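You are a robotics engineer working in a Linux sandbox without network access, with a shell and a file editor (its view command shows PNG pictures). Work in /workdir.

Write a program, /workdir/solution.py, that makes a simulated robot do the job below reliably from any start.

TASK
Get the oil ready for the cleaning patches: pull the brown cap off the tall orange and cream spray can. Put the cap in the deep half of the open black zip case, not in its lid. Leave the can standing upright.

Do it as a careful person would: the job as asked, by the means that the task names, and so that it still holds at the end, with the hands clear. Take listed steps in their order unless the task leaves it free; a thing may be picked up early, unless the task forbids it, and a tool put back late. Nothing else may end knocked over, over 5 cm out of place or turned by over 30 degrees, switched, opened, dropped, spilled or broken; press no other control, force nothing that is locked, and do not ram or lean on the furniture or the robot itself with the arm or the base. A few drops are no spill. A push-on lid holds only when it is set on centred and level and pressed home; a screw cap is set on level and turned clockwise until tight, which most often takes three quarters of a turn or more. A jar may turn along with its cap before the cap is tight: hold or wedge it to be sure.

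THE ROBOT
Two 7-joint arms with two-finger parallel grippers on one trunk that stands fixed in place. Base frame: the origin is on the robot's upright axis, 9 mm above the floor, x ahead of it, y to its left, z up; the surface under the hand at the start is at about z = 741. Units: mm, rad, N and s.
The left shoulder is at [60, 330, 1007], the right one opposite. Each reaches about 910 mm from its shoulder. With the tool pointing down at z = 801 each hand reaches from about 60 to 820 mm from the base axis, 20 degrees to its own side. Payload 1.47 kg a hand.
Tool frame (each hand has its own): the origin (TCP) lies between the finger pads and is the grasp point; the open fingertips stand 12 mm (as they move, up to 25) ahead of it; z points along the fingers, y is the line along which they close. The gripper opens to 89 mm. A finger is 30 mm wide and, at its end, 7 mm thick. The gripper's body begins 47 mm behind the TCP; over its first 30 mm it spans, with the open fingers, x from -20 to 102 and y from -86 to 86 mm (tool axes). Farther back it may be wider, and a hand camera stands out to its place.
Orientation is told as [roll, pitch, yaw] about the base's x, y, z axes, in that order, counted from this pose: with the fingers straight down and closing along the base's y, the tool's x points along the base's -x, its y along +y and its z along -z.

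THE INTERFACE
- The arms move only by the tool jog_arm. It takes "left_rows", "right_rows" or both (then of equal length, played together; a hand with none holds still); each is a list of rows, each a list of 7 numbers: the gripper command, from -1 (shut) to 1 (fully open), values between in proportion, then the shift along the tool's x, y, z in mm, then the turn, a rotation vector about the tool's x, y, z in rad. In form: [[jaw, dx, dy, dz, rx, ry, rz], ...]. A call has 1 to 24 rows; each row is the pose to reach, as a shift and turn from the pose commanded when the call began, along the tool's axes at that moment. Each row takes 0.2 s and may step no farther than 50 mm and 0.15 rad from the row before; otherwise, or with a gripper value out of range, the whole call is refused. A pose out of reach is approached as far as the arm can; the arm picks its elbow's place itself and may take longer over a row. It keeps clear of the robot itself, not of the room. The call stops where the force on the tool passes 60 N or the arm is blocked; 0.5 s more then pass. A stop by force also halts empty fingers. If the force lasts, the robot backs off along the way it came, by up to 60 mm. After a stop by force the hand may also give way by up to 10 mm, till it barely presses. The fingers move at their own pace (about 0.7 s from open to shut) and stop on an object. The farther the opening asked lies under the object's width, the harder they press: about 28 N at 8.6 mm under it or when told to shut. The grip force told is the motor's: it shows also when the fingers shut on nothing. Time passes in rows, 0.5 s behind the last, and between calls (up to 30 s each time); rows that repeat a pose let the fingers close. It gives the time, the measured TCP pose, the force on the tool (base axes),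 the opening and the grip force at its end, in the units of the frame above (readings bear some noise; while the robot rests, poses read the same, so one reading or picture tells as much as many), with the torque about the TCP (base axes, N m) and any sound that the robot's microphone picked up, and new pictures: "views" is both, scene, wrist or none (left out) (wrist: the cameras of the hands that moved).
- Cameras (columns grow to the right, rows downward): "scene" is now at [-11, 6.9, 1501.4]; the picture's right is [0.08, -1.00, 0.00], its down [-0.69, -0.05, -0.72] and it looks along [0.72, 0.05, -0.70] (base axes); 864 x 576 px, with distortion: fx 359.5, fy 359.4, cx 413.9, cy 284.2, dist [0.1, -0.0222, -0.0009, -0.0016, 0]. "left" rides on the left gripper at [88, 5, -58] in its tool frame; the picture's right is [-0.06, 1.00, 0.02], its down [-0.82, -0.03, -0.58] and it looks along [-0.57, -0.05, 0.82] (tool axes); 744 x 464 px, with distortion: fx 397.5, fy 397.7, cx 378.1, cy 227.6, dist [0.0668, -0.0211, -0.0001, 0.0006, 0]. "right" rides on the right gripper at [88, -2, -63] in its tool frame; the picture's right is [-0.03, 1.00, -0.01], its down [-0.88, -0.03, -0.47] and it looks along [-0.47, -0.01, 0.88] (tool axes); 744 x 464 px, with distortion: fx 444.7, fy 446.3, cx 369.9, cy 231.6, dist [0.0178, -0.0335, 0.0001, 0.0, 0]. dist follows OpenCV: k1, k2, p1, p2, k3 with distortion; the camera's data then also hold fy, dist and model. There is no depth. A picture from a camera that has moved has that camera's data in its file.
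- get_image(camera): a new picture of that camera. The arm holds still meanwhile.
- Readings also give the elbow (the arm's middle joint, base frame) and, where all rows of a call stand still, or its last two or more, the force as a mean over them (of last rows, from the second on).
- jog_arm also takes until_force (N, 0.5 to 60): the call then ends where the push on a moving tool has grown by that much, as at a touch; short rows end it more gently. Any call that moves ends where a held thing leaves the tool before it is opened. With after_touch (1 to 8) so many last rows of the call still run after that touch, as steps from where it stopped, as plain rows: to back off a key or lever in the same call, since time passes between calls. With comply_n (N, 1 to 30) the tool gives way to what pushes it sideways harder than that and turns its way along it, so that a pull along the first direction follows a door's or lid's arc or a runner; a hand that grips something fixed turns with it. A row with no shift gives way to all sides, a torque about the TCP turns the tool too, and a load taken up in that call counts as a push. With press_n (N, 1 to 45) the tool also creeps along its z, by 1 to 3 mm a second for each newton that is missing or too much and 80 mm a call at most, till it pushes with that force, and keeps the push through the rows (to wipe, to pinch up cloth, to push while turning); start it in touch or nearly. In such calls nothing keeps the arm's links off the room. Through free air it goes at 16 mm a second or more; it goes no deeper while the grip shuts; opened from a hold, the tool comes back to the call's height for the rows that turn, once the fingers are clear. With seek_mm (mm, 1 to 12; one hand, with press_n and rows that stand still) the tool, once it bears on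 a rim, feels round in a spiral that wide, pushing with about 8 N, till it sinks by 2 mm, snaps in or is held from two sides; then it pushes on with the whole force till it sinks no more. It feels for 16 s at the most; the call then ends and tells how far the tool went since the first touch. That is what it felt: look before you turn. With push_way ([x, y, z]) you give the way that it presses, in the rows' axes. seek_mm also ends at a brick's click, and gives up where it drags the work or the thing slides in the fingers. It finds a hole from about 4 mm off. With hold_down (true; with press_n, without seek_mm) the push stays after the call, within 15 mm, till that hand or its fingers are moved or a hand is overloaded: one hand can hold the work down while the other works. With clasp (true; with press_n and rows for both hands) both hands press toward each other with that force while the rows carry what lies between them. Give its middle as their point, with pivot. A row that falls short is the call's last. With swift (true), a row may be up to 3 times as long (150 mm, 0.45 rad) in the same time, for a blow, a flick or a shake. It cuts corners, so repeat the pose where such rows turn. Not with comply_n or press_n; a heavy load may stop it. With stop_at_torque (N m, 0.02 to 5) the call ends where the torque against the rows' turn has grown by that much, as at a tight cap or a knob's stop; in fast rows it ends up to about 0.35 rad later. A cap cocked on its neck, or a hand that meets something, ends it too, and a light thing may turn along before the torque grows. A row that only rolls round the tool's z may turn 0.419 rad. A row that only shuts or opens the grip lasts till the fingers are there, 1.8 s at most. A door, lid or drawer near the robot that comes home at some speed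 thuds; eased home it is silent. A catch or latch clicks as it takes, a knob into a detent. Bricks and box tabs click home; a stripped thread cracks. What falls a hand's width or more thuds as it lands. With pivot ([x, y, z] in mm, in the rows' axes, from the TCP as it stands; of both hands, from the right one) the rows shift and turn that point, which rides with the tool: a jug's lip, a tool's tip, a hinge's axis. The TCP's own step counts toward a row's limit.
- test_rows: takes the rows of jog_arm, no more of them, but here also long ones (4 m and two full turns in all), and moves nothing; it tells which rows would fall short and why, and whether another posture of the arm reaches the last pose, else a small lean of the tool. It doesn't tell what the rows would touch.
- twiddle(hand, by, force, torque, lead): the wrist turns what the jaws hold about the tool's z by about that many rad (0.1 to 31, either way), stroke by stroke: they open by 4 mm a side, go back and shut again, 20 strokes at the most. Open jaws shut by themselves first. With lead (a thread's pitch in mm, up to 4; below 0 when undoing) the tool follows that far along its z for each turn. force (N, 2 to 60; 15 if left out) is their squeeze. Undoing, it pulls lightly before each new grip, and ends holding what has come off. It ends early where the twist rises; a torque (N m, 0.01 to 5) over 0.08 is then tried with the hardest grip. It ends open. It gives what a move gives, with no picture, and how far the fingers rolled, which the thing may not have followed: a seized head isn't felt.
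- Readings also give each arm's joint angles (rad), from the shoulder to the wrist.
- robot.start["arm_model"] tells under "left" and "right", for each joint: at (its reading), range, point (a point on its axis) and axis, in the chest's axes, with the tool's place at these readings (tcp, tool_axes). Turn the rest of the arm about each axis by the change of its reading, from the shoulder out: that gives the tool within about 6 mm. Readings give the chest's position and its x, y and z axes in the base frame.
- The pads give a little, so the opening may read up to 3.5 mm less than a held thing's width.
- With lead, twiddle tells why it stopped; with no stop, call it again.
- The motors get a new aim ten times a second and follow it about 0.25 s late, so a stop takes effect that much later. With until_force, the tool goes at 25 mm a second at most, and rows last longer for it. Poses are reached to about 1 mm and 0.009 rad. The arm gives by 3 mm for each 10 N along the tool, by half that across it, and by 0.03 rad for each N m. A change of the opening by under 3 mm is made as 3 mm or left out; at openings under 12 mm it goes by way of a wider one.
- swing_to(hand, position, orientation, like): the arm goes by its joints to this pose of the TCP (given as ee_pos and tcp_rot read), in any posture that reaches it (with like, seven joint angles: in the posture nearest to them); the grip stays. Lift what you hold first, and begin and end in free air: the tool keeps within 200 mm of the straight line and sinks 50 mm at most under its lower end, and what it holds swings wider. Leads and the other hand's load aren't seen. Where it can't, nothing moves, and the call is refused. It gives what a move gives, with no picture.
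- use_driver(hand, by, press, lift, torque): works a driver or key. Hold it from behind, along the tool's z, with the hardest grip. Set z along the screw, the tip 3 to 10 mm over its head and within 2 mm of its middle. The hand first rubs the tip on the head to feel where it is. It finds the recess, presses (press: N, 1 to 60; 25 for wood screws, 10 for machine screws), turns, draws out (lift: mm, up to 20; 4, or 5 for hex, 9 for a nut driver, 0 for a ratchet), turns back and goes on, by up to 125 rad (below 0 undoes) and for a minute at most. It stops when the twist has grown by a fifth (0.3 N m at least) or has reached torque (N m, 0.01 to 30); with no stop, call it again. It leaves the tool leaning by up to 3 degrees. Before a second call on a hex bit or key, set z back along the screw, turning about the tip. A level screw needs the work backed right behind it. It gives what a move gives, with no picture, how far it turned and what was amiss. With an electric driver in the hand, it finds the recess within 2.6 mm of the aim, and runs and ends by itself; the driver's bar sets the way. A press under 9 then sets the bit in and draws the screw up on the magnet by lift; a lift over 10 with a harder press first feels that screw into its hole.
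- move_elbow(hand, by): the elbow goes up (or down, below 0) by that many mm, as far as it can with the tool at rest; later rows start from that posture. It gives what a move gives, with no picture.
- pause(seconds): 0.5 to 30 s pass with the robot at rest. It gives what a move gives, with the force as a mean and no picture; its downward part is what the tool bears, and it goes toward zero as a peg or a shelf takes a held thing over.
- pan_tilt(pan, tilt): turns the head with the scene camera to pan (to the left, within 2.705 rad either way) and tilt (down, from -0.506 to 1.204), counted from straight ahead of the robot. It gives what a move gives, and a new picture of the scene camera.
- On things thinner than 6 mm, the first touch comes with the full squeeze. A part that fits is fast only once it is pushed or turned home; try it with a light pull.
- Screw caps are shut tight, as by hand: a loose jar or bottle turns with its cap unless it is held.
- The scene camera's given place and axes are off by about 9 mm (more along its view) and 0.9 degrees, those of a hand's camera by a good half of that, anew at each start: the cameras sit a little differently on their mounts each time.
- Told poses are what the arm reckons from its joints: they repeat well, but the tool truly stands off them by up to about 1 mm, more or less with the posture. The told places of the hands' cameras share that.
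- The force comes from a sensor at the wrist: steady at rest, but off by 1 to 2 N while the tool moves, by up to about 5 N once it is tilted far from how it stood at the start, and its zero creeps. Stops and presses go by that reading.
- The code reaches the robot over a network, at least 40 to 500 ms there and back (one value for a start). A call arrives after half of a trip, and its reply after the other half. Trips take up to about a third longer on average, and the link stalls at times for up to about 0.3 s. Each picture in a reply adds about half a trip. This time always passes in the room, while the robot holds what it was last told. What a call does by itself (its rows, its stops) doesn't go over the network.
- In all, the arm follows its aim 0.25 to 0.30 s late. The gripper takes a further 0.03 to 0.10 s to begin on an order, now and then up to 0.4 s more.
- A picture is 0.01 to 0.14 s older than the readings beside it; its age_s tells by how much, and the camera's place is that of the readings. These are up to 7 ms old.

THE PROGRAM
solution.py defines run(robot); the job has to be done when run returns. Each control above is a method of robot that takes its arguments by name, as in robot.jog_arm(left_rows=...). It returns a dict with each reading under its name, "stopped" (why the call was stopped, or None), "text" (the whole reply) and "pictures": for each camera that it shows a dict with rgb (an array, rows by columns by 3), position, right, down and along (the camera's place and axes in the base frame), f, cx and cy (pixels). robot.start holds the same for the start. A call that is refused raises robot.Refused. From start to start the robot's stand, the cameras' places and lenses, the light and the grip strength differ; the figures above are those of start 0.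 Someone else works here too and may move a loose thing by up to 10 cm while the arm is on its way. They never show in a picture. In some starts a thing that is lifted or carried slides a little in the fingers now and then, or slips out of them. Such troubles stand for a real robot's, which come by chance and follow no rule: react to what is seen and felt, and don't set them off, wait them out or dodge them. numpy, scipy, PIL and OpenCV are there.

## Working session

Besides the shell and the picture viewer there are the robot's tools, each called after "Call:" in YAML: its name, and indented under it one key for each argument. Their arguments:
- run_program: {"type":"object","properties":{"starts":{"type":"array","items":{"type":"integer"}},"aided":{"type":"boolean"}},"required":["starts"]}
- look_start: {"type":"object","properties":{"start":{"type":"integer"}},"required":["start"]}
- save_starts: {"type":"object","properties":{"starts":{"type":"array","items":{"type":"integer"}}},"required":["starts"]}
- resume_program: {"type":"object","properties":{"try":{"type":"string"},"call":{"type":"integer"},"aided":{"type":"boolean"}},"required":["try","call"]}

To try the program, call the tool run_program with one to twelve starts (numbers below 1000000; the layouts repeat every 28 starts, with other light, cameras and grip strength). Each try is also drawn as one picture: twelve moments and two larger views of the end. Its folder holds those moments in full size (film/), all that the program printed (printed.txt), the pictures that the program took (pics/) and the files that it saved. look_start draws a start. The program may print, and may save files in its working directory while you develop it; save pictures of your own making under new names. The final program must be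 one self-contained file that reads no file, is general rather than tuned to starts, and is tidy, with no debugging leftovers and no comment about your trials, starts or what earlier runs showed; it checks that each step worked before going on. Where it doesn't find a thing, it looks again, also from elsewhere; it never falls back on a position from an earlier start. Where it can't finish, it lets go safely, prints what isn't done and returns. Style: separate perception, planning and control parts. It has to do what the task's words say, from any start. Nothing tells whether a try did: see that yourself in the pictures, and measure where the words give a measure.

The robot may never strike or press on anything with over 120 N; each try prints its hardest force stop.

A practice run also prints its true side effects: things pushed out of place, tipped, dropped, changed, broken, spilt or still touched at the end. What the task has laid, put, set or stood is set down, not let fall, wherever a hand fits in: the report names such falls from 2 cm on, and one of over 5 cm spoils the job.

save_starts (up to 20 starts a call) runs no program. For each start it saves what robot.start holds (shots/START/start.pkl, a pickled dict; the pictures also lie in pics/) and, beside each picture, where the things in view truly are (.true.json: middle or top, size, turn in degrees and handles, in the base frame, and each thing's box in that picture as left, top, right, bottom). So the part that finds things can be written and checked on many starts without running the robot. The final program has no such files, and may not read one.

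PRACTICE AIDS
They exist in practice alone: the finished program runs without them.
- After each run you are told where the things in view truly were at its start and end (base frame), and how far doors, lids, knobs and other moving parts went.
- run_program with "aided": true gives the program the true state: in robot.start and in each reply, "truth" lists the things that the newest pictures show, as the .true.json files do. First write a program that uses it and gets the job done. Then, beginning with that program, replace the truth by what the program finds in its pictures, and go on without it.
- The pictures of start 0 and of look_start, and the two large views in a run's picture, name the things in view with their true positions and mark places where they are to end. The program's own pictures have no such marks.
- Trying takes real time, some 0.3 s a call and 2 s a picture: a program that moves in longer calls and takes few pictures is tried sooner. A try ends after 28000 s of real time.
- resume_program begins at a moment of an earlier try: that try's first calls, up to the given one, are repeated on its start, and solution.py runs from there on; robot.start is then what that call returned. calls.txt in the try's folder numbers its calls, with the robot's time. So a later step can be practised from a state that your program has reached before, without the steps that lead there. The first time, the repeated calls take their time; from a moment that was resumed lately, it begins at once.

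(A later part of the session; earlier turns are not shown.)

Call:
run_program:
  starts: [31,28,29,30,32,33]
  aided: true

```text
start 31: the program ran to its end; ended at 140 s after 107 calls; force stops 0; side effects: none; picture: runs/009_start31/film.png
truly, at the start (base frame, mm): gun oil can middle [933.0, -218.0, 819.0], turned -104.0 degrees; cleaning kit case top [431.0, 275.0, 749.0], turned -94.0 degrees; kit case lid middle [421.0, 118.0, 765.0], turned to 189.6 degrees (shut 0.0, open 200.0); patch tin lid middle [407.0, 260.0, 771.0], turned -96.0 degrees; lid middle [469.0, 240.0, 761.0], turned 174.0 degrees; patch tin middle [407.0, 260.0, 761.0], turned -96.0 degrees; cleaning patch middle [523.0, -428.0, 741.0], its own corners [[514.0, -392.0, 743.0], [515.0, -464.0, 741.0], [533.0, -463.0, 741.0], [531.0, -392.0, 741.0]], 100% lying open; cleaning kit case middle [430.0, 271.0, 768.0], turned -94.0 degrees; small oil bottle middle [471.0, 276.0, 762.0], turned 174.0 degrees; cleaning patch middle [554.0, -435.0, 741.0], its own corners [[552.0, -398.0, 741.0], [539.0, -468.0, 741.0], [556.0, -472.0, 741.0], [570.0, -402.0, 742.0]], 100% lying open; muzzle guide middle [420.0, 318.0, 761.0], turned -86.0 degrees; kit case zip middle [391.0, 362.0, 783.0], slid to -0.0 (shut 0.0, open 92.0); cleaning patch middle [585.0, -442.0, 741.0], its own corners [[573.0, -407.0, 741.0], [580.0, -478.0, 741.0], [598.0, -476.0, 743.0], [591.0, -405.0, 741.0]], 100% lying open; rifle trigger middle [610.0, 243.0, 778.0], turned to -0.0 degrees (shut 0.0, open 10.0); air rifle middle [595.0, 323.0, 782.0], turned -65.0 degrees; cleaning patch middle [617.0, -450.0, 741.0], its own corners [[610.0, -414.0, 741.0], [605.0, -485.0, 742.0], [623.0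, -486.0, 741.0], [628.0, -415.0, 741.0]], 100% lying open
truly, at the end (base frame, mm): gun oil can middle [932.0, -217.0, 819.0], turned -108.0 degrees; cleaning kit case top [432.0, 276.0, 749.0], turned -94.0 degrees; kit case zip middle [392.0, 362.0, 783.0], slid to 0.0 (shut 0.0, open 92.0); pull-through cable middle [595.0, 450.0, 819.0]; scope objective lens middle [614.0, 503.0, 812.0], turned to 48.0 degrees (shut 0.0, open 96.0); gun oil can cap middle [411.0, 265.0, 799.0], turned -107.0 degrees; instruction card middle [540.0, 365.0, 775.0], its own corners [[490.0, 422.0, 745.0], [533.0, 291.0, 745.0], [589.0, 309.0, 805.0], [547.0, 440.0, 805.0]], 79% lying open; muzzle guide middle [421.0, 319.0, 761.0], turned -86.0 degrees; cleaning patch middle [523.0, -428.0, 741.0], its own corners [[514.0, -392.0, 743.0], [515.0, -464.0, 741.0], [533.0, -463.0, 741.0], [531.0, -392.0, 741.0]], 100% lying open; patch tin lid middle [408.0, 260.0, 771.0], turned -96.0 degrees; cleaning kit case middle [431.0, 271.0, 768.0], turned -94.0 degrees; small oil bottle middle [472.0, 277.0, 762.0], turned 175.0 degrees; stock wax tin lid middle [509.0, -581.0, 763.0], turned -88.0 degrees; cleaning patch middle [554.0, -435.0, 741.0], its own corners [[552.0, -398.0, 741.0], [539.0, -468.0, 741.0], [556.0, -472.0, 741.0], [570.0, -402.0, 742.0]], 100% lying open; patch tin middle [408.0, 260.0, 761.0], turned -96.0 degrees; stock wax tin middle [509.0, -581.0, 752.0], turned -88.0 degrees
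truly, parts that move: kit case lid turns from 0 (shut) to 200 (open) degrees: 189.6 at the start, 189.6 to 189.6 on the way, 189.6 at the end; kit case zip slides from 0 (shut) to 92 (open) mm: -0 at the start, -0 to -0 on the way, 0 at the end; rifle trigger turns from 0 (shut) to 10 (open) degrees: -0 at the start, -0 to -0 on the way, -0 at the end; scope objective lens turns from 0 (shut) to 96 (open) degrees: 48 at the start, 48 to 48 on the way, 48 at the end; elevation dial turns from -90 (shut) to 90 (open) degrees: -0 at the start, -0 to -0 on the way, -0 at the end; safety catch slides from -4 (shut) to 4 (open) mm: -4 at the start, -4 to -4 on the way, -4 at the end; scope zoom ring turns from 0 (shut) to 90 (open) degrees: 0 at the start, 0 to 0 on the way, 0 at the end; gun oil can button slides from 0 (shut) to 3 (open) mm: -0 at the start, -0 to -0 on the way, -0 at the end
Done: the cap is in the deep half of the case and the can stands upright in its place.

start 28: the program ran to its end; ended at 92 s after 56 calls; force stops 0; side effects: oil can tipped; oil can was pushed out of place; picture: runs/009_start28/film.png
truly, at the start (base frame, mm): gun oil can middle [901.0, -243.0, 819.0], turned -102.0 degrees; cleaning kit case top [379.0, 230.0, 749.0], turned -92.0 degrees; patch tin lid middle [357.0, 213.0, 772.0], turned -94.0 degrees; kit case lid middle [376.0, 72.0, 765.0], turned to 189.6 degrees (shut 0.0, open 200.0); lid middle [418.0, 196.0, 762.0], turned 176.0 degrees; patch tin middle [357.0, 213.0, 761.0], turned -94.0 degrees; cleaning kit case middle [379.0, 225.0, 769.0], turned -92.0 degrees; small oil bottle middle [420.0, 232.0, 762.0], turned 176.0 degrees; kit case zip middle [336.0, 314.0, 784.0], slid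 to -0.0 (shut 0.0, open 92.0); muzzle guide middle [367.0, 272.0, 761.0], turned -84.0 degrees; rifle trigger middle [560.0, 205.0, 779.0], turned to -0.0 degrees (shut 0.0, open 10.0); air rifle middle [541.0, 284.0, 783.0], turned -63.0 degrees; instruction card middle [485.0, 324.0, 775.0], its own corners [[433.0, 379.0, 746.0], [481.0, 249.0, 745.0], [536.0, 270.0, 805.0], [489.0, 399.0, 805.0]], 79% lying open; safety catch middle [629.0, 192.0, 809.0], slid to -4.0 (shut -4.0, open 4.0); scope zoom ring middle [668.0, 244.0, 828.0], turned to 0.0 degrees (shut 0.0, open 90.0); gun cleaning mat middle [588.0, 179.0, 742.0], its own corners [[302.0, 686.0, 728.0], [600.0, -405.0, 743.0], [966.0, -285.0, 743.0], [574.0, 652.0, 725.0]], 100% lying open
truly, at the end (base frame, mm): gun oil can middle [1006.0, -245.0, 769.0], turned 64.0 degrees; cleaning kit case top [379.0, 230.0, 749.0], turned -92.0 degrees; pull-through cable middle [536.0, 411.0, 819.0]; scope objective lens middle [553.0, 465.0, 812.0], turned to 48.0 degrees (shut 0.0, open 96.0); kit case zip middle [336.0, 314.0, 784.0], slid to -0.0 (shut 0.0, open 92.0); instruction card middle [485.0, 324.0, 775.0], its own corners [[433.0, 379.0, 746.0], [481.0, 249.0, 745.0], [536.0, 270.0, 805.0], [489.0, 399.0, 805.0]], 79% lying open; cleaning patch middle [500.0, -469.0, 742.0], its own corners [[489.0, -434.0, 743.0], [494.0, -505.0, 741.0], [512.0, -504.0, 741.0], [507.0, -433.0, 742.0]], 100% lying open; muzzle guide middle [367.0, 272.0, 761.0], turned -84.0 degrees; cleaning patch middle [532.0, -475.0, 742.0], its own corners [[528.0, -438.0, 742.0], [518.0, -509.0, 741.0], [535.0, -511.0, 741.0], [546.0, -441.0, 743.0]], 100% lying open; elevation dial middle [660.0, 325.0, 836.0], turned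 to -0.0 degrees (shut -90.0, open 90.0); small oil bottle middle [420.0, 232.0, 762.0], turned 176.0 degrees; cleaning patch middle [563.0, -481.0, 742.0], its own corners [[550.0, -446.0, 741.0], [559.0, -517.0, 742.0], [577.0, -514.0, 743.0], [567.0, -444.0, 741.0]], 100% lying open; stock wax tin lid middle [539.0, -591.0, 764.0], turned -86.0 degrees; cleaning kit case middle [379.0, 225.0, 769.0], turned -92.0 degrees; patch tin lid middle [357.0, 213.0, 772.0], turned -94.0 degrees; stock wax tin middle [539.0, -591.0, 753.0], turned -86.0 degrees
truly, parts that move: kit case lid turns from 0 (shut) to 200 (open) degrees: 189.6 at the start, 189.6 to 189.6 on the way, 189.6 at the end; kit case zip slides from 0 (shut) to 92 (open) mm: -0 at the start, -0 to -0 on the way, -0 at the end; rifle trigger turns from 0 (shut) to 10 (open) degrees: -0 at the start, -0 to -0 on the way, -0 at the end; safety catch slides from -4 (shut) to 4 (open) mm: -4 at the start, -4 to -4 on the way, -4 at the end; scope zoom ring turns from 0 (shut) to 90 (open) degrees: 0 at the start, 0 to 0 on the way, 0 at the end; scope objective lens turns from 0 (shut) to 96 (open) degrees: 48 at the start, 48 to 48 on the way, 48 at the end; elevation dial turns from -90 (shut) to 90 (open) degrees: -0 at the start, -0 to -0 on the way, -0 at the end; windage dial turns from -90 (shut) to 90 (open) degrees: 0 at the start, 0 to 0 on the way, 0 at the end
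Trouble: the right hand lost what it held
Trouble: the can is not in sight
Trouble: the can is not in sight
Trouble: the can is not in sight
Trouble: the can is not in sight
Trouble: the can is not in sight
Trouble: the can is not in sight
Trouble: the can is not in sight
Trouble: the can is not in sight
Trouble: the can is not in sight
Not done: pull the cap off the can; put the cap in the case; leave the uncapped can upright in its place.

start 29: the program ran to its end; ended at 223 s after 157 calls; force stops 0; side effects: none; picture: runs/009_start29/film.png
truly, at the start (base frame, mm): gun oil can middle [910.0, -331.0, 819.0], turned -104.0 degrees; cleaning kit case top [410.0, 164.0, 749.0], turned -94.0 degrees; kit case lid middle [400.0, 6.0, 765.0], turned to 189.6 degrees (shut 0.0, open 200.0); patch tin lid middle [386.0, 148.0, 772.0], turned -96.0 degrees; lid middle [448.0, 128.0, 762.0], turned 174.0 degrees; patch tin middle [386.0, 148.0, 761.0], turned -96.0 degrees; cleaning kit case middle [409.0, 159.0, 769.0], turned -94.0 degrees; small oil bottle middle [450.0, 164.0, 762.0], turned 174.0 degrees; muzzle guide middle [399.0, 207.0, 761.0], turned -86.0 degrees; kit case zip middle [370.0, 250.0, 784.0], slid to 0.0 (shut 0.0, open 92.0); rifle trigger middle [589.0, 131.0, 779.0], turned to -0.0 degrees (shut 0.0, open 10.0); air rifle middle [574.0, 211.0, 783.0], turned -65.0 degrees; safety catch middle [658.0, 115.0, 809.0], slid to -4.0 (shut -4.0, open 4.0); instruction card middle [519.0, 253.0, 775.0], its own corners [[470.0, 310.0, 746.0], [512.0, 179.0, 745.0], [568.0, 197.0, 806.0], [527.0, 328.0, 805.0]], 79% lying open; gun cleaning mat middle [616.0, 103.0, 742.0], its own corners [[353.0, 623.0, 728.0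], [602.0, -480.0, 743.0], [973.0, -376.0, 743.0], [623.0, 577.0, 725.0]], 100% lying open; cleaning patch middle [500.0, -539.0, 742.0], its own corners [[491.0, -504.0, 743.0], [492.0, -575.0, 741.0], [510.0, -575.0, 741.0], [509.0, -504.0, 742.0]], 100% lying open
truly, at the end (base frame, mm): gun oil can middle [916.0, -331.0, 819.0], turned -96.0 degrees; cleaning kit case top [411.0, 164.0, 749.0], turned -95.0 degrees; pull-through cable middle [575.0, 338.0, 819.0]; scope objective lens middle [594.0, 391.0, 812.0], turned to 48.0 degrees (shut 0.0, open 96.0); kit case zip middle [372.0, 250.0, 784.0], slid to 0.0 (shut 0.0, open 92.0); cleaning patch middle [500.0, -539.0, 742.0], its own corners [[491.0, -504.0, 743.0], [492.0, -575.0, 741.0], [510.0, -575.0, 741.0], [509.0, -504.0, 742.0]], 100% lying open; instruction card middle [519.0, 253.0, 775.0], its own corners [[470.0, 310.0, 746.0], [512.0, 179.0, 745.0], [568.0, 197.0, 806.0], [527.0, 328.0, 805.0]], 79% lying open; cleaning patch middle [531.0, -547.0, 742.0], its own corners [[529.0, -510.0, 742.0], [516.0, -580.0, 741.0], [533.0, -583.0, 741.0], [547.0, -514.0, 743.0]], 100% lying open; pull-through grip middle [432.0, 649.0, 716.0], turned -155.0 degrees; muzzle guide middle [400.0, 207.0, 762.0], turned -87.0 degrees; cleaning patch middle [562.0, -554.0, 742.0], its own corners [[550.0, -519.0, 741.0], [557.0, -590.0, 742.0], [574.0, -588.0, 743.0], [568.0, -518.0, 741.0]], 100% lying open; gun oil can cap middle [393.0, 153.0, 799.0], turned -102.0 degrees; stock wax tin lid middle [456.0, -688.0, 764.0], turned -46.0 degrees; cleaning patch middle [594.0, -562.0, 742.0], its own corners [[587.0, -526.0, 741.0], [582.0, -597.0, 743.0], [600.0, -598.0, 742.0], [605.0, -527.0, 741.0]], 100%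 lying open
truly, parts that move: kit case lid turns from 0 (shut) to 200 (open) degrees: 189.6 at the start, 189.3 to 189.6 on the way, 189.6 at the end; kit case zip slides from 0 (shut) to 92 (open) mm: 0 at the start, 0 to 0 on the way, 0 at the end; rifle trigger turns from 0 (shut) to 10 (open) degrees: -0 at the start, -0 to -0 on the way, -0 at the end; safety catch slides from -4 (shut) to 4 (open) mm: -4 at the start, -4 to -4 on the way, -4 at the end; scope objective lens turns from 0 (shut) to 96 (open) degrees: 48 at the start, 48 to 48 on the way, 48 at the end; scope zoom ring turns from 0 (shut) to 90 (open) degrees: 0 at the start, 0 to 0 on the way, 0 at the end; elevation dial turns from -90 (shut) to 90 (open) degrees: -0 at the start, -0 to -0 on the way, -0 at the end; eyepiece ring turns from -90 (shut) to 90 (open) degrees: -0 at the start, -0 to -0 on the way, -0 at the end
Trouble: the cap is not seen in the case
Trouble: the right hand fell short of its goal
The can has slipped in the fingers.
Done: the cap is in the deep half of the case and the can stands upright in its place.

start 30: the program ran to its end; ended at 184 s after 128 calls; force stops 0; side effects: none; picture: runs/009_start30/film.png
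truly, at the start (base frame, mm): gun oil can middle [915.0, -233.0, 833.0], turned -105.0 degrees; cleaning kit case top [419.0, 266.0, 763.0], turned -95.0 degrees; cleaning patch middle [503.0, -437.0, 755.0], its own corners [[494.0, -402.0, 757.0], [494.0, -473.0, 755.0], [512.0, -473.0, 755.0], [512.0, -402.0, 755.0]], 100% lying open; kit case lid middle [407.0, 109.0, 779.0], turned to 189.6 degrees (shut 0.0, open 200.0); cleaning patch middle [534.0, -445.0, 755.0], its own corners [[532.0, -408.0, 755.0], [518.0, -478.0, 755.0], [536.0, -482.0, 755.0], [550.0, -412.0, 756.0]], 100% lying open; patch tin lid middle [396.0, 251.0, 785.0], turned -97.0 degrees; cleaning patch middle [565.0, -453.0, 755.0], its own corners [[553.0, -418.0, 755.0], [559.0, -489.0, 755.0], [577.0, -487.0, 757.0], [571.0, -416.0, 755.0]], 100% lying open; lid middle [456.0, 230.0, 776.0], turned 173.0 degrees; stock wax tin lid middle [484.0, -526.0, 777.0], turned -128.0 degrees; patch tin middle [396.0, 251.0, 775.0], turned -97.0 degrees; cleaning kit case middle [419.0, 262.0, 782.0], turned -95.0 degrees; stock wax tin middle [484.0, -526.0, 767.0], turned -128.0 degrees; cleaning patch middle [597.0, -461.0, 755.0], its own corners [[590.0, -425.0, 755.0], [585.0, -496.0, 756.0], [603.0, -497.0, 755.0], [608.0, -426.0, 755.0]], 100% lying open; small oil bottle middle [460.0, 267.0, 776.0], turned 173.0 degrees; muzzle guide middle [409.0, 310.0, 775.0], turned -87.0 degrees; kit case zip middle [380.0, 353.0, 797.0], slid to -0.0 (shut 0.0, open 92.0)
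truly, at the end (base frame, mm): gun oil can middle [918.0, -233.0, 833.0], turned -109.0 degrees; cleaning kit case top [419.0, 266.0, 763.0], turned -95.0 degrees; kit case zip middle [380.0, 353.0, 797.0], slid to 0.0 (shut 0.0, open 92.0); pull-through cable middle [586.0, 439.0, 833.0]; scope objective lens middle [605.0, 492.0, 826.0], turned to 48.0 degrees (shut 0.0, open 96.0); gun oil can cap middle [397.0, 259.0, 813.0], turned -62.0 degrees; stock wax tin lid middle [484.0, -526.0, 777.0], turned -128.0 degrees; instruction card middle [529.0, 355.0, 789.0], its own corners [[481.0, 412.0, 759.0], [522.0, 281.0, 759.0], [578.0, 298.0, 819.0], [537.0, 430.0, 819.0]], 79% lying open; muzzle guide middle [409.0, 310.0, 775.0], turned -87.0 degrees; cleaning patch middle [503.0, -437.0, 755.0], its own corners [[494.0, -402.0, 757.0], [494.0, -473.0, 755.0], [512.0, -473.0, 755.0], [512.0, -402.0, 755.0]], 100% lying open; stock wax tin middle [484.0, -526.0, 767.0], turned -128.0 degrees; cleaning patch middle [534.0, -445.0, 755.0], its own corners [[532.0, -408.0, 755.0], [518.0, -478.0, 755.0], [536.0, -482.0, 755.0], [550.0, -412.0, 756.0]], 100% lying open; patch tin lid middle [396.0, 251.0, 785.0], turned -97.0 degrees; small oil bottle middle [460.0, 267.0, 776.0], turned 175.0 degrees; cleaning kit case middle [419.0, 262.0, 782.0], turned -95.0 degrees; patch tin middle [396.0, 251.0, 775.0], turned -97.0 degrees
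truly, parts that move: kit case lid turns from 0 (shut) to 200 (open) degrees: 189.6 at the start, 189.5 to 189.6 on the way, 189.6 at the end; kit case zip slides from 0 (shut) to 92 (open) mm: -0 at the start, -0 to -0 on the way, 0 at the end; scope objective lens turns from 0 (shut) to 96 (open) degrees: 48 at the start, 48 to 48 on the way, 48 at the end; rifle trigger turns from 0 (shut) to 10 (open) degrees: -0 at the start, -0 to -0 on the way, -0 at the end; safety catch slides from -4 (shut) to 4 (open) mm: -4 at the start, -4 to -4 on the way, -4 at the end; scope zoom ring turns from 0 (shut) to 90 (open) degrees: 0 at the start, 0 to 0 on the way, 0 at the end; elevation dial turns from -90 (shut) to 90 (open) degrees: -0 at the start, -0 to -0 on the way, -0 at the end; gun oil can button slides from 0 (shut) to 3 (open) mm: -0 at the start, -0 to -0 on the way, -0 at the end
Trouble: the left hand lost what it held
Trouble: the right hand fell short of its goal
Done: the cap is in the deep half of the case and the can stands upright in its place.

start 32: the program ran to its end; ended at 183 s after 126 calls; force stops 0; side effects: none; picture: runs/009_start32/film.png
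truly, at the start (base frame, mm): gun oil can middle [883.0, -62.0, 819.0], turned -98.0 degrees; cleaning kit case top [330.0, 374.0, 749.0], turned -88.0 degrees; kit case lid middle [337.0, 217.0, 765.0], turned to 189.6 degrees (shut 0.0, open 200.0); cleaning patch middle [498.0, -314.0, 742.0], its own corners [[485.0, -280.0, 743.0], [494.0, -351.0, 741.0], [512.0, -349.0, 741.0], [503.0, -278.0, 742.0]], 100% lying open; patch tin lid middle [308.0, 356.0, 772.0], turned -90.0 degrees; cleaning patch middle [530.0, -318.0, 742.0], its own corners [[524.0, -282.0, 742.0], [518.0, -353.0, 741.0], [536.0, -354.0, 741.0], [542.0, -283.0, 743.0]], 100% lying open; lid middle [371.0, 343.0, 762.0], turned -180.0 degrees; cleaning patch middle [562.0, -322.0, 742.0], its own corners [[546.0, -289.0, 741.0], [560.0, -358.0, 742.0], [578.0, -355.0, 743.0], [564.0, -285.0, 741.0]], 100% lying open; patch tin middle [308.0, 356.0, 761.0], turned -90.0 degrees; cleaning kit case middle [330.0, 370.0, 769.0], turned -88.0 degrees; lab beaker middle [658.0, -320.0, 789.0], turned -43.0 degrees; small oil bottle middle [370.0, 379.0, 762.0], turned -180.0 degrees; cleaning patch middle [594.0, -326.0, 742.0], its own corners [[583.0, -291.0, 741.0], [586.0, -362.0, 743.0], [604.0, -362.0, 742.0], [601.0, -291.0, 741.0]], 100% lying open; rifle trigger middle [512.0, 362.0, 779.0], turned to -0.0 degrees (shut 0.0, open 10.0); muzzle guide middle [315.0, 416.0, 761.0], turned -80.0 degrees; air rifle middle [488.0, 440.0, 783.0], turned -59.0 degrees
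truly, at the end (base frame, mm): gun oil can middle [883.0, -62.0, 819.0], turned -98.0 degrees; cleaning kit case top [331.0, 375.0, 749.0], turned -88.0 degrees; pull-through cable middle [474.0, 566.0, 820.0]; instruction card middle [429.0, 476.0, 776.0], its own corners [[373.0, 526.0, 746.0], [430.0, 401.0, 746.0], [484.0, 425.0, 806.0], [428.0, 551.0, 805.0]], 79% lying open; gun oil can cap middle [309.0, 361.0, 800.0], turned -72.0 degrees; kit case zip middle [282.0, 456.0, 784.0], slid to 0.0 (shut 0.0, open 92.0); scope objective lens middle [488.0, 621.0, 812.0], turned to 48.0 degrees (shut 0.0, open 96.0); elevation dial middle [603.0, 489.0, 836.0], turned to -0.0 degrees (shut -90.0, open 90.0); small oil bottle middle [370.0, 379.0, 764.0], turned 150.0 degrees; muzzle guide middle [316.0, 415.0, 762.0], turned -79.0 degrees; patch tin lid middle [307.0, 355.0, 772.0], turned -89.0 degrees; air rifle middle [488.0, 440.0, 783.0], turned -59.0 degrees; cleaning kit case middle [331.0, 370.0, 769.0], turned -88.0 degrees; scope zoom ring middle [617.0, 408.0, 829.0], turned to 0.0 degrees (shut 0.0, open 90.0); rifle trigger middle [512.0, 361.0, 779.0], turned to -0.0 degrees (shut 0.0, open 10.0); windage dial middle [590.0, 477.0, 793.0], turned to 0.0 degrees (shut -90.0, open 90.0)
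truly, parts that move: kit case lid turns from 0 (shut) to 200 (open) degrees: 189.6 at the start, 188.7 to 189.6 on the way, 189.6 at the end; rifle trigger turns from 0 (shut) to 10 (open) degrees: -0 at the start, -0 to -0 on the way, -0 at the end; scope objective lens turns from 0 (shut) to 96 (open) degrees: 48 at the start, 48 to 48 on the way, 48 at the end; kit case zip slides from 0 (shut) to 92 (open) mm: -0 at the start, -0 to -0 on the way, 0 at the end; elevation dial turns from -90 (shut) to 90 (open) degrees: -0 at the start, -0 to -0 on the way, -0 at the end; scope zoom ring turns from 0 (shut) to 90 (open) degrees: 0 at the start, 0 to 0 on the way, 0 at the end; windage dial turns from -90 (shut) to 90 (open) degrees: 0 at the start, 0 to 0 on the way, 0 at the end; safety catch slides from -4 (shut) to 4 (open) mm: -4 at the start, -4 to -4 on the way, -4 at the end
Trouble: the left hand lost what it held
Trouble: the right hand fell short of its goal
Done: the cap is in the deep half of the case and the can stands upright in its place.

start 33: the program ran to its end; ended at 167 s after 126 calls; force stops 0; side effects: none; picture: runs/009_start33/film.png
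truly, at the start (base frame, mm): gun oil can middle [889.0, -284.0, 825.0], turned -102.0 degrees; cleaning kit case top [371.0, 194.0, 756.0], turned -92.0 degrees; safety catch middle [621.0, 154.0, 816.0], slid to -4.0 (shut -4.0, open 4.0); air rifle middle [534.0, 247.0, 789.0], turned -63.0 degrees; rifle trigger middle [552.0, 167.0, 785.0], turned to -0.0 degrees (shut 0.0, open 10.0); eyepiece ring middle [694.0, 139.0, 839.0], turned to -0.0 degrees (shut -90.0, open 90.0); scope zoom ring middle [660.0, 205.0, 835.0], turned to 0.0 degrees (shut 0.0, open 90.0); lid middle [410.0, 159.0, 768.0], turned 176.0 degrees; kit case lid middle [367.0, 36.0, 772.0], turned to 189.6 degrees (shut 0.0, open 200.0); cleaning patch middle [486.0, -506.0, 748.0], its own corners [[476.0, -471.0, 750.0], [479.0, -542.0, 748.0], [497.0, -541.0, 748.0], [493.0, -470.0, 748.0]], 100% lying open; cleaning patch middle [518.0, -512.0, 748.0], its own corners [[514.0, -475.0, 748.0], [503.0, -546.0, 748.0], [521.0, -549.0, 748.0], [532.0, -478.0, 749.0]], 100% lying open; small oil bottle middle [412.0, 196.0, 769.0], turned 176.0 degrees; patch tin lid middle [349.0, 178.0, 778.0], turned -94.0 degrees; gun cleaning mat middle [579.0, 141.0, 748.0], its own corners [[298.0, 651.0, 735.0], [586.0, -443.0, 750.0], [953.0, -326.0, 750.0], [570.0, 614.0, 732.0]], 100% lying open; cleaning patch middle [549.0, -518.0, 748.0], its own corners [[536.0, -484.0, 748.0], [544.0, -555.0, 748.0], [562.0, -552.0, 749.0], [554.0, -482.0, 748.0]], 100% lying open; cleaning kit case middle [371.0, 189.0, 775.0], turned -92.0 degrees
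truly, at the end (base frame, mm): gun oil can middle [890.0, -283.0, 825.0], turned -96.0 degrees; cleaning kit case top [372.0, 193.0, 756.0], turned -93.0 degrees; pull-through cable middle [530.0, 374.0, 826.0]; scope objective lens middle [548.0, 427.0, 819.0], turned to 48.0 degrees (shut 0.0, open 96.0); kit case zip middle [330.0, 279.0, 790.0], slid to -0.0 (shut 0.0, open 92.0); instruction card middle [478.0, 287.0, 782.0], its own corners [[426.0, 342.0, 752.0], [473.0, 212.0, 752.0], [529.0, 232.0, 812.0], [482.0, 362.0, 812.0]], 79% lying open; cleaning patch middle [486.0, -506.0, 748.0], its own corners [[476.0, -471.0, 750.0], [479.0, -542.0, 748.0], [497.0, -541.0, 748.0], [493.0, -470.0, 748.0]], 100% lying open; cleaning patch middle [518.0, -512.0, 748.0], its own corners [[514.0, -475.0, 748.0], [503.0, -546.0, 748.0], [521.0, -549.0, 748.0], [532.0, -478.0, 749.0]], 100% lying open; muzzle guide middle [361.0, 236.0, 768.0], turned -85.0 degrees; cleaning patch middle [549.0, -518.0, 748.0], its own corners [[536.0, -484.0, 748.0], [544.0, -555.0, 748.0], [562.0, -552.0, 749.0], [554.0, -482.0, 748.0]], 100% lying open; elevation dial middle [653.0, 287.0, 843.0], turned to -0.0 degrees (shut -90.0, open 90.0); gun oil can cap middle [353.0, 182.0, 806.0], turned -109.0 degrees; pull-through grip middle [377.0, 680.0, 723.0], turned -153.0 degrees; cleaning patch middle [581.0, -525.0, 748.0], its own corners [[573.0, -489.0, 748.0], [570.0, -560.0, 749.0], [588.0, -561.0, 748.0], [591.0, -490.0, 748.0]], 100% lying open; small oil bottle middle [413.0, 196.0, 769.0], turned 177.0 degrees; stock wax tin lid middle [500.0, -661.0, 770.0], turned -96.0 degrees
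truly, parts that move: safety catch slides from -4 (shut) to 4 (open) mm: -4 at the start, -4 to -4 on the way, -4 at the end; rifle trigger turns from 0 (shut) to 10 (open) degrees: -0 at the start, -0 to -0 on the way, -0 at the end; eyepiece ring turns from -90 (shut) to 90 (open) degrees: -0 at the start, -0 to -0 on the way, -0 at the end; scope zoom ring turns from 0 (shut) to 90 (open) degrees: 0 at the start, 0 to 0 on the way, 0 at the end; kit case lid turns from 0 (shut) to 200 (open) degrees: 189.6 at the start, 189.5 to 189.6 on the way, 189.6 at the end; scope objective lens turns from 0 (shut) to 96 (open) degrees: 48 at the start, 48 to 48 on the way, 48 at the end; elevation dial turns from -90 (shut) to 90 (open) degrees: -0 at the start, -0 to -0 on the way, -0 at the end; windage dial turns from -90 (shut) to 90 (open) degrees: 0 at the start, 0 to 0 on the way, 0 at the end
Trouble: the left hand lost what it held
Done: the cap is in the deep half of the case and the can stands upright in its place.
```

```bash
cd /workdir && ls && ls src dev runs | head -120 && wc -l src/*.py
```

```text
dev
pics
runs
shots
solution.py
src
start0
dev:
common.py
e1.py
e2.py
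e3.py
e4.py
faults.py
fsel.py
kin.py
lg.sh
lib0.py
mk.sh
mont.py
offs.pkl
t1.py
t2.py
t3.py
t4.py
t5.py
t6.py
t7.py
t8.py
t9.py
wrap.py

runs:
002_start3
003_start3
004_start3
005_start0
005_start1
005_start10
005_start11
005_start12
005_start2
005_start4
005_start5
005_start6
005_start7
005_start8
005_start9
006_start0
007_start13
007_start14
007_start15
008_start28
008_start29
008_start30
008_start31
008_start32
008_start33
008_start34
008_start35
008_start36
008_start37
008_start38
008_start39
009_start28
009_start29
009_start30
009_start31
009_start32
009_start33

src:
a_head.py
b_perc.py
c_perc1.py
c_perc2.py
d_plan.py
e_ctrl.py
f_job.py
  120 src/a_head.py
  261 src/b_perc.py
   31 src/c_perc1.py
  146 src/c_perc2.py
  106 src/d_plan.py
  113 src/e_ctrl.py
  308 src/f_job.py
 1085 total
```

```bash
cd /workdir && cat src/f_job.py
```

```text
# ======================================================================================================
# The job
# ======================================================================================================

HEAD_POSES = ((0.0, 0.85), (-0.35, 0.7), (0.35, 0.95))
SLIDE_LIMIT = 14.0              # a can that has slid farther is stood down and gripped anew
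ATTEMPTS = 10


class Job:
    """The steps of the job and how far they have got. After a trouble it goes on from there."""

    def __init__(self, robot):
        self.link = Link(robot)
        self.left, self.right = Hand(self.link, "left"), Hand(self.link, "right")
        self.bench_z = BENCH_Z
        self.first_view = None      # of the bench before anything was touched
        self.home = None            # where the can stood then
        self.spot = None            # where the cap is pulled off
        self.stand = None           # where the held can stands; None while it is lifted
        self.label, self.slide = None, 0.0
        self.case = self.tin = None
        self.twist = 0.0            # that goes with the pull
        self.grip_yaws = cycle((0.0, 1.0, -1.0))
        self.cap_off = self.cap_stowed = self.can_back = False

    @property
    def undone(self):
        steps = {"pull the cap off the can": self.cap_off, "put the cap in the case": self.cap_stowed,
                 "leave the uncapped can upright in its place": self.can_back}
        return [step for step, done in steps.items() if not done]

    @property
    def can_length(self):
        return BODY_LENGTH if self.cap_off else BODY_LENGTH + CAP_LENGTH

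    def carry_on(self):
        """Do what is left of the job."""
        self.clear_hands()
        if self.spot is None:
            self.survey()
        if self.tin is None:
            self.locate_case()
        if self.cap_off and not self.cap_stowed and not self.left.holds and self.stand is not None:
            self.cap_off = self.sight_cap_on_can() is None      # a lost cap may have dropped back on
        if not self.cap_off:
            self.bring_can()
            self.pull_cap()
        if self.left.holds:
            self.stow_cap()
        if not self.can_back:
            self.return_can()
        if not self.cap_stowed:
            self.pick_up_cap()
            self.stow_cap()
        self.clear_hands()

    def let_go(self):
        """Set down whatever is still held and take the hands away."""
        for step in (self.send_can_home, self.leave_can_here, self.put_cap_aside, self.clear_hands):
            try:
                step()
            except Trouble as trouble:
                print(f"Trouble while letting go: {trouble}")

    def clear_hands(self):
        self.left.park()
        if not self.right.holds:
            self.stand = None
            self.right.park()

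    # ---- Finding things -------------------------------------------------------------------------------

    def search_bench(self, what, find):
        """Look for something with the head camera, turning the head if need be."""
        for head_pose in HEAD_POSES:
            found = find(self.link.look_round(*head_pose))
            if found is not None:
                return found
        raise Trouble(f"{what} is not in sight")

    def ground_near(self, point, reach, rises):
        return np.array([level_grid(around(point, reach), self.bench_z + rise, 4.0) for rise in rises])

    def survey(self):
        self.first_view = self.link.look_round(*HEAD_POSES[0])
        self.spot = self.search_bench("a free place", lambda view: work_spot(*free_room(view, self.bench_z)))

    def locate_case(self):
        """Find the deep half and the tin in it, first with the head camera, then from close by."""
        height = self.bench_z + TIN_HEIGHT
        rough = self.search_bench("the case", lambda view: find_case(view, BENCH_AREA, height))
        for distance in (300.0, 360.0, 250.0):
            self.left.move(overlook(self.left.camera, rough.middle, distance))
            view = self.left.look()
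            self.case = find_deep_half(view, rough)
            self.tin = find_tin(view, self.case.middle, 45.0) if self.case else None
            if self.tin is not None:
                return
        raise Trouble("the inside of the case is not seen")

    def sight_can(self, foot, stage):
        """Look at the can from one of the hand's stops. Gives the can and the view."""
        self.right.move(side_grip(foot, *stage))
        view = self.right.look()
        can = find_can(view, self.can_length, self.ground_near(foot, 150.0, (-8.0, 0.0, 8.0)))
        if can is None:
            raise Trouble("the right hand's camera does not show the can standing")
        return can, view

    def sight_cap_on_can(self):
        expected = Cylinder(self.stand + BODY_LENGTH * UP, UP, CAP_LENGTH)
        for rise in (80.0, 55.0):
            self.left.move(top_grip(expected, approach_yaw(self.stand)).shifted(rise * UP))
            cap = confirm_cap(self.left.look(), expected)
            if cap is not None:
                return cap
        return None

    def sight_loose_cap(self):
        """Look closely where the bench has turned brown, then all along the way that the cap went."""
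        self.clear_hands()
        view = self.link.look_round(*HEAD_POSES[0])
        places = [newly_brown(self.first_view, view, self.bench_z + RADIUS)]
        places += [at_height(p, self.bench_z + RADIUS) for p in np.linspace(self.case.middle, self.spot, 3)]
        for place in places:
            if place is not None and flat_distance(place, SHOULDER["left"]) < LEFT_REACH + 60:
                self.left.move(overlook(self.left.camera, place, 280.0))
                cap = find_cap(self.left.look(), self.ground_near(place, 130.0, (0.0, 15.0, 30.0)))
                if cap is not None:
                    return cap
        raise Trouble("the cap is not in sight")

    # ---- The can --------------------------------------------------------------------------------------

    def bring_can(self):
        self.take_can()
        if self.stand is None or flat_distance(self.stand, self.spot) > 20:
            self.move_can(self.spot)

    def return_can(self):
        self.take_can()
        self.move_can(self.home)
        self.release_can()
        can, _ = self.sight_can(self.home, NEAR)
        if flat_distance(can.foot, self.home) > 35:
            raise Trouble("the can is not in its place")
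        self.can_back = self.cap_off

    def take_can(self):
        if not self.right.holds:
            ground = level_grid(BENCH_AREA, self.bench_z, 5.0)
            can = self.search_bench("the can", lambda view: find_can(view, self.can_length, ground))
            can, _ = self.sight_can(can.foot, FAR)
            self.close_in(can.foot)

    def close_in(self, foot):
        """Bring the fingers round the can, looking again at each stop, and grip it."""
        can, view = self.sight_can(foot, NEAR)
        if flat_distance(can.foot, foot) > 30:
            raise Trouble("the can has moved")
        self.label, self.slide, self.bench_z = Label(view, can), 0.0, can.foot[2]
        for stage in (CLOSE, AT_HAND):
            self.right.move(side_grip(can.foot, *stage), step=SLOW, until_force=8.0)
            closer, share = fit(self.right.look(), can, 8.0, part=UNDER_FINGERS)
            if share < 0.5 or flat_distance(closer.foot, can.foot) > 14:
                raise Trouble("the can is not in front of the fingers")
            can = replace(can, foot=at_height(closer.foot, self.bench_z))
        self.right.move(side_grip(can.foot), step=SLOW, until_force=8.0)
        self.right.grip()
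        self.stand = can.foot
        if self.home is None:
            self.home = can.foot

    def move_can(self, place):
        """Carry the can to a place and stand it there, with a new grip wherever it has slipped."""
        path = carry_path(at_height(held_foot(self.right.pose), 0.0), at_height(place, 0.0))
        for point in path:
            self.hold_can_over(point)
            if self.slide > SLIDE_LIMIT:
                print("The can has slipped in the fingers.")
                if self.stand_can():
                    self.close_in(self.release_can())
                self.hold_can_over(point)
        if not self.stand_can():
            raise Trouble("something lies where the can is to stand")

    def hold_can_over(self, point):
        self.stand = None
        over = side_grip(at_height(point, self.bench_z), rise=CARRY_HEIGHT + max(self.slide, 0.0))
        self.right.move(over, step=SLOW)
        self.measure_slide()

    def measure_slide(self):
        """See how far the can has slid down through the fingers. Gives whether the picture tells."""
        expected = Cylinder(held_foot(self.right.pose), UP, self.can_length)
        slide = self.label.slide(self.right.look(), expected, UNDER_FINGERS)
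        if slide is not None:
            self.slide = slide
        return slide is not None

    def stand_can(self):
        """Lower the can till it rests, keeping hold. Gives whether it is the bench that bears it."""
        self.right.touch_down(Pose(at_height(self.right.pose.place, self.bench_z + GRIP_HEIGHT),
                                   self.right.pose.axes))
        foot = held_foot(self.right.pose)
        height = foot[2] - self.slide if self.measure_slide() else self.bench_z
        self.stand = at_height(foot, height) if abs(height - self.bench_z) < 12 else None
        return self.stand is not None

    def release_can(self):
        """Open by stages, so that the can settles between the fingers, and back off. Gives its place."""
        foot, self.stand = self.stand, None
        self.right.set_jaw(AJAR)
        self.right.set_jaw(OPEN)
        self.right.move(self.right.pose.shifted(-70.0 * self.right.pose.axes[:, 2]), step=SLOW)
        return foot

    def send_can_home(self):
        if self.right.holds:
            self.return_can()

    def leave_can_here(self):
        if self.right.holds:
            if not self.stand_can():
                self.move_can(self.spot)
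            self.release_can()

    # ---- The cap --------------------------------------------------------------------------------------

    def pull_cap(self):
        """Grip the cap from above and pull it off the can, which the right hand holds down."""
        cap = self.sight_cap_on_can()
        if cap is None:
            self.left.park()
            self.release_can()
            raise Trouble("the cap is not seen on the can")
        grip = top_grip(cap, approach_yaw(self.stand))
        self.left.move(grip, step=SLOW, until_force=8.0)
        unloaded = self.left.reading("force")
        self.left.grip()
        loosened = Pose(grip.place + 24.0 * UP, turn(self.twist * UP) @ grip.axes)
        stopped = self.left.play(steps_through(self.left.pose, [loosened], CREEP))
        if stopped or not self.left.holds or abs(self.left.reading("force") - unloaded)[2] > 4:
            self.twist = -0.5
            self.left.set_jaw(OPEN)
            self.left.park()
            if self.stand_can():
                self.release_can()
            raise Trouble("the cap did not come off")
        self.cap_off = True
        self.left.move(loosened.shifted((PULL_LENGTH - 24.0) * UP), step=SLOW)

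    def stow_cap(self):
        """Set the cap down in the deep half, let go and see that it stays there."""
        self.left.move(Pose(self.tin + [-15.0, 0.0, 130.0], down_axes(0.0)), step=STEADY)
        self.tin = find_tin(self.left.look(), self.tin, 25.0)
        if self.tin is None:
            raise Trouble("the case is not where it was")
        seat = cap_seat(self.case, self.tin)
        self.set_cap_on(seat)
        cap = find_cap(self.left.look(), level_grid(around(seat, 80.0), seat[2], 4.0))
        if cap is None or flat_distance(cap.middle, self.case.middle) > CASE_HALF / 2 - 15:
            raise Trouble("the cap is not seen in the case")
        self.cap_stowed = True

    def set_cap_on(self, point):
        seated = top_grip(Cylinder(point, UP, CAP_LENGTH))
        self.left.move(seated.shifted(40.0 * UP), step=STEADY)
        self.left.touch_down(seated)
        self.left.set_jaw(AJAR)
        self.left.move(seated.shifted(100.0 * UP), step=STEADY)

    def pick_up_cap(self):
        cap, yaw = self.sight_loose_cap(), next(self.grip_yaws)
        self.left.move(top_grip(cap, yaw).shifted(80.0 * UP))
        cap = confirm_cap(self.left.look(), cap)
        if cap is None:
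            raise Trouble("the cap is not under the fingers")
        grip = top_grip(cap, yaw)
        self.left.set_jaw(WIDE)
        self.left.move(grip.shifted(60.0 * UP), grip, step=SLOW, until_force=4.0)
        self.left.grip()
        self.left.move(Pose(at_height(grip.place, self.bench_z + 130.0), grip.axes), step=SLOW)

    def put_cap_aside(self):
        """Set a cap that is still held on a free place on the bench."""
        if self.left.holds:
            self.clear_hands()
            self.survey()
            self.left.move(Pose(self.spot + 150.0 * UP, down_axes(0.0)), step=STEADY)
            self.set_cap_on(self.spot)


def run(robot):
    job = Job(robot)
    for _ in range(ATTEMPTS):
        try:
            job.carry_on()
            break
        except Trouble as trouble:
            print(f"Trouble: {trouble}")
    else:
        job.let_go()
    if job.undone:
        print(f"Not done: {'; '.join(job.undone)}.")
    else:
        print("Done: the cap is in the deep half of the case and the can stands upright in its place.")
```

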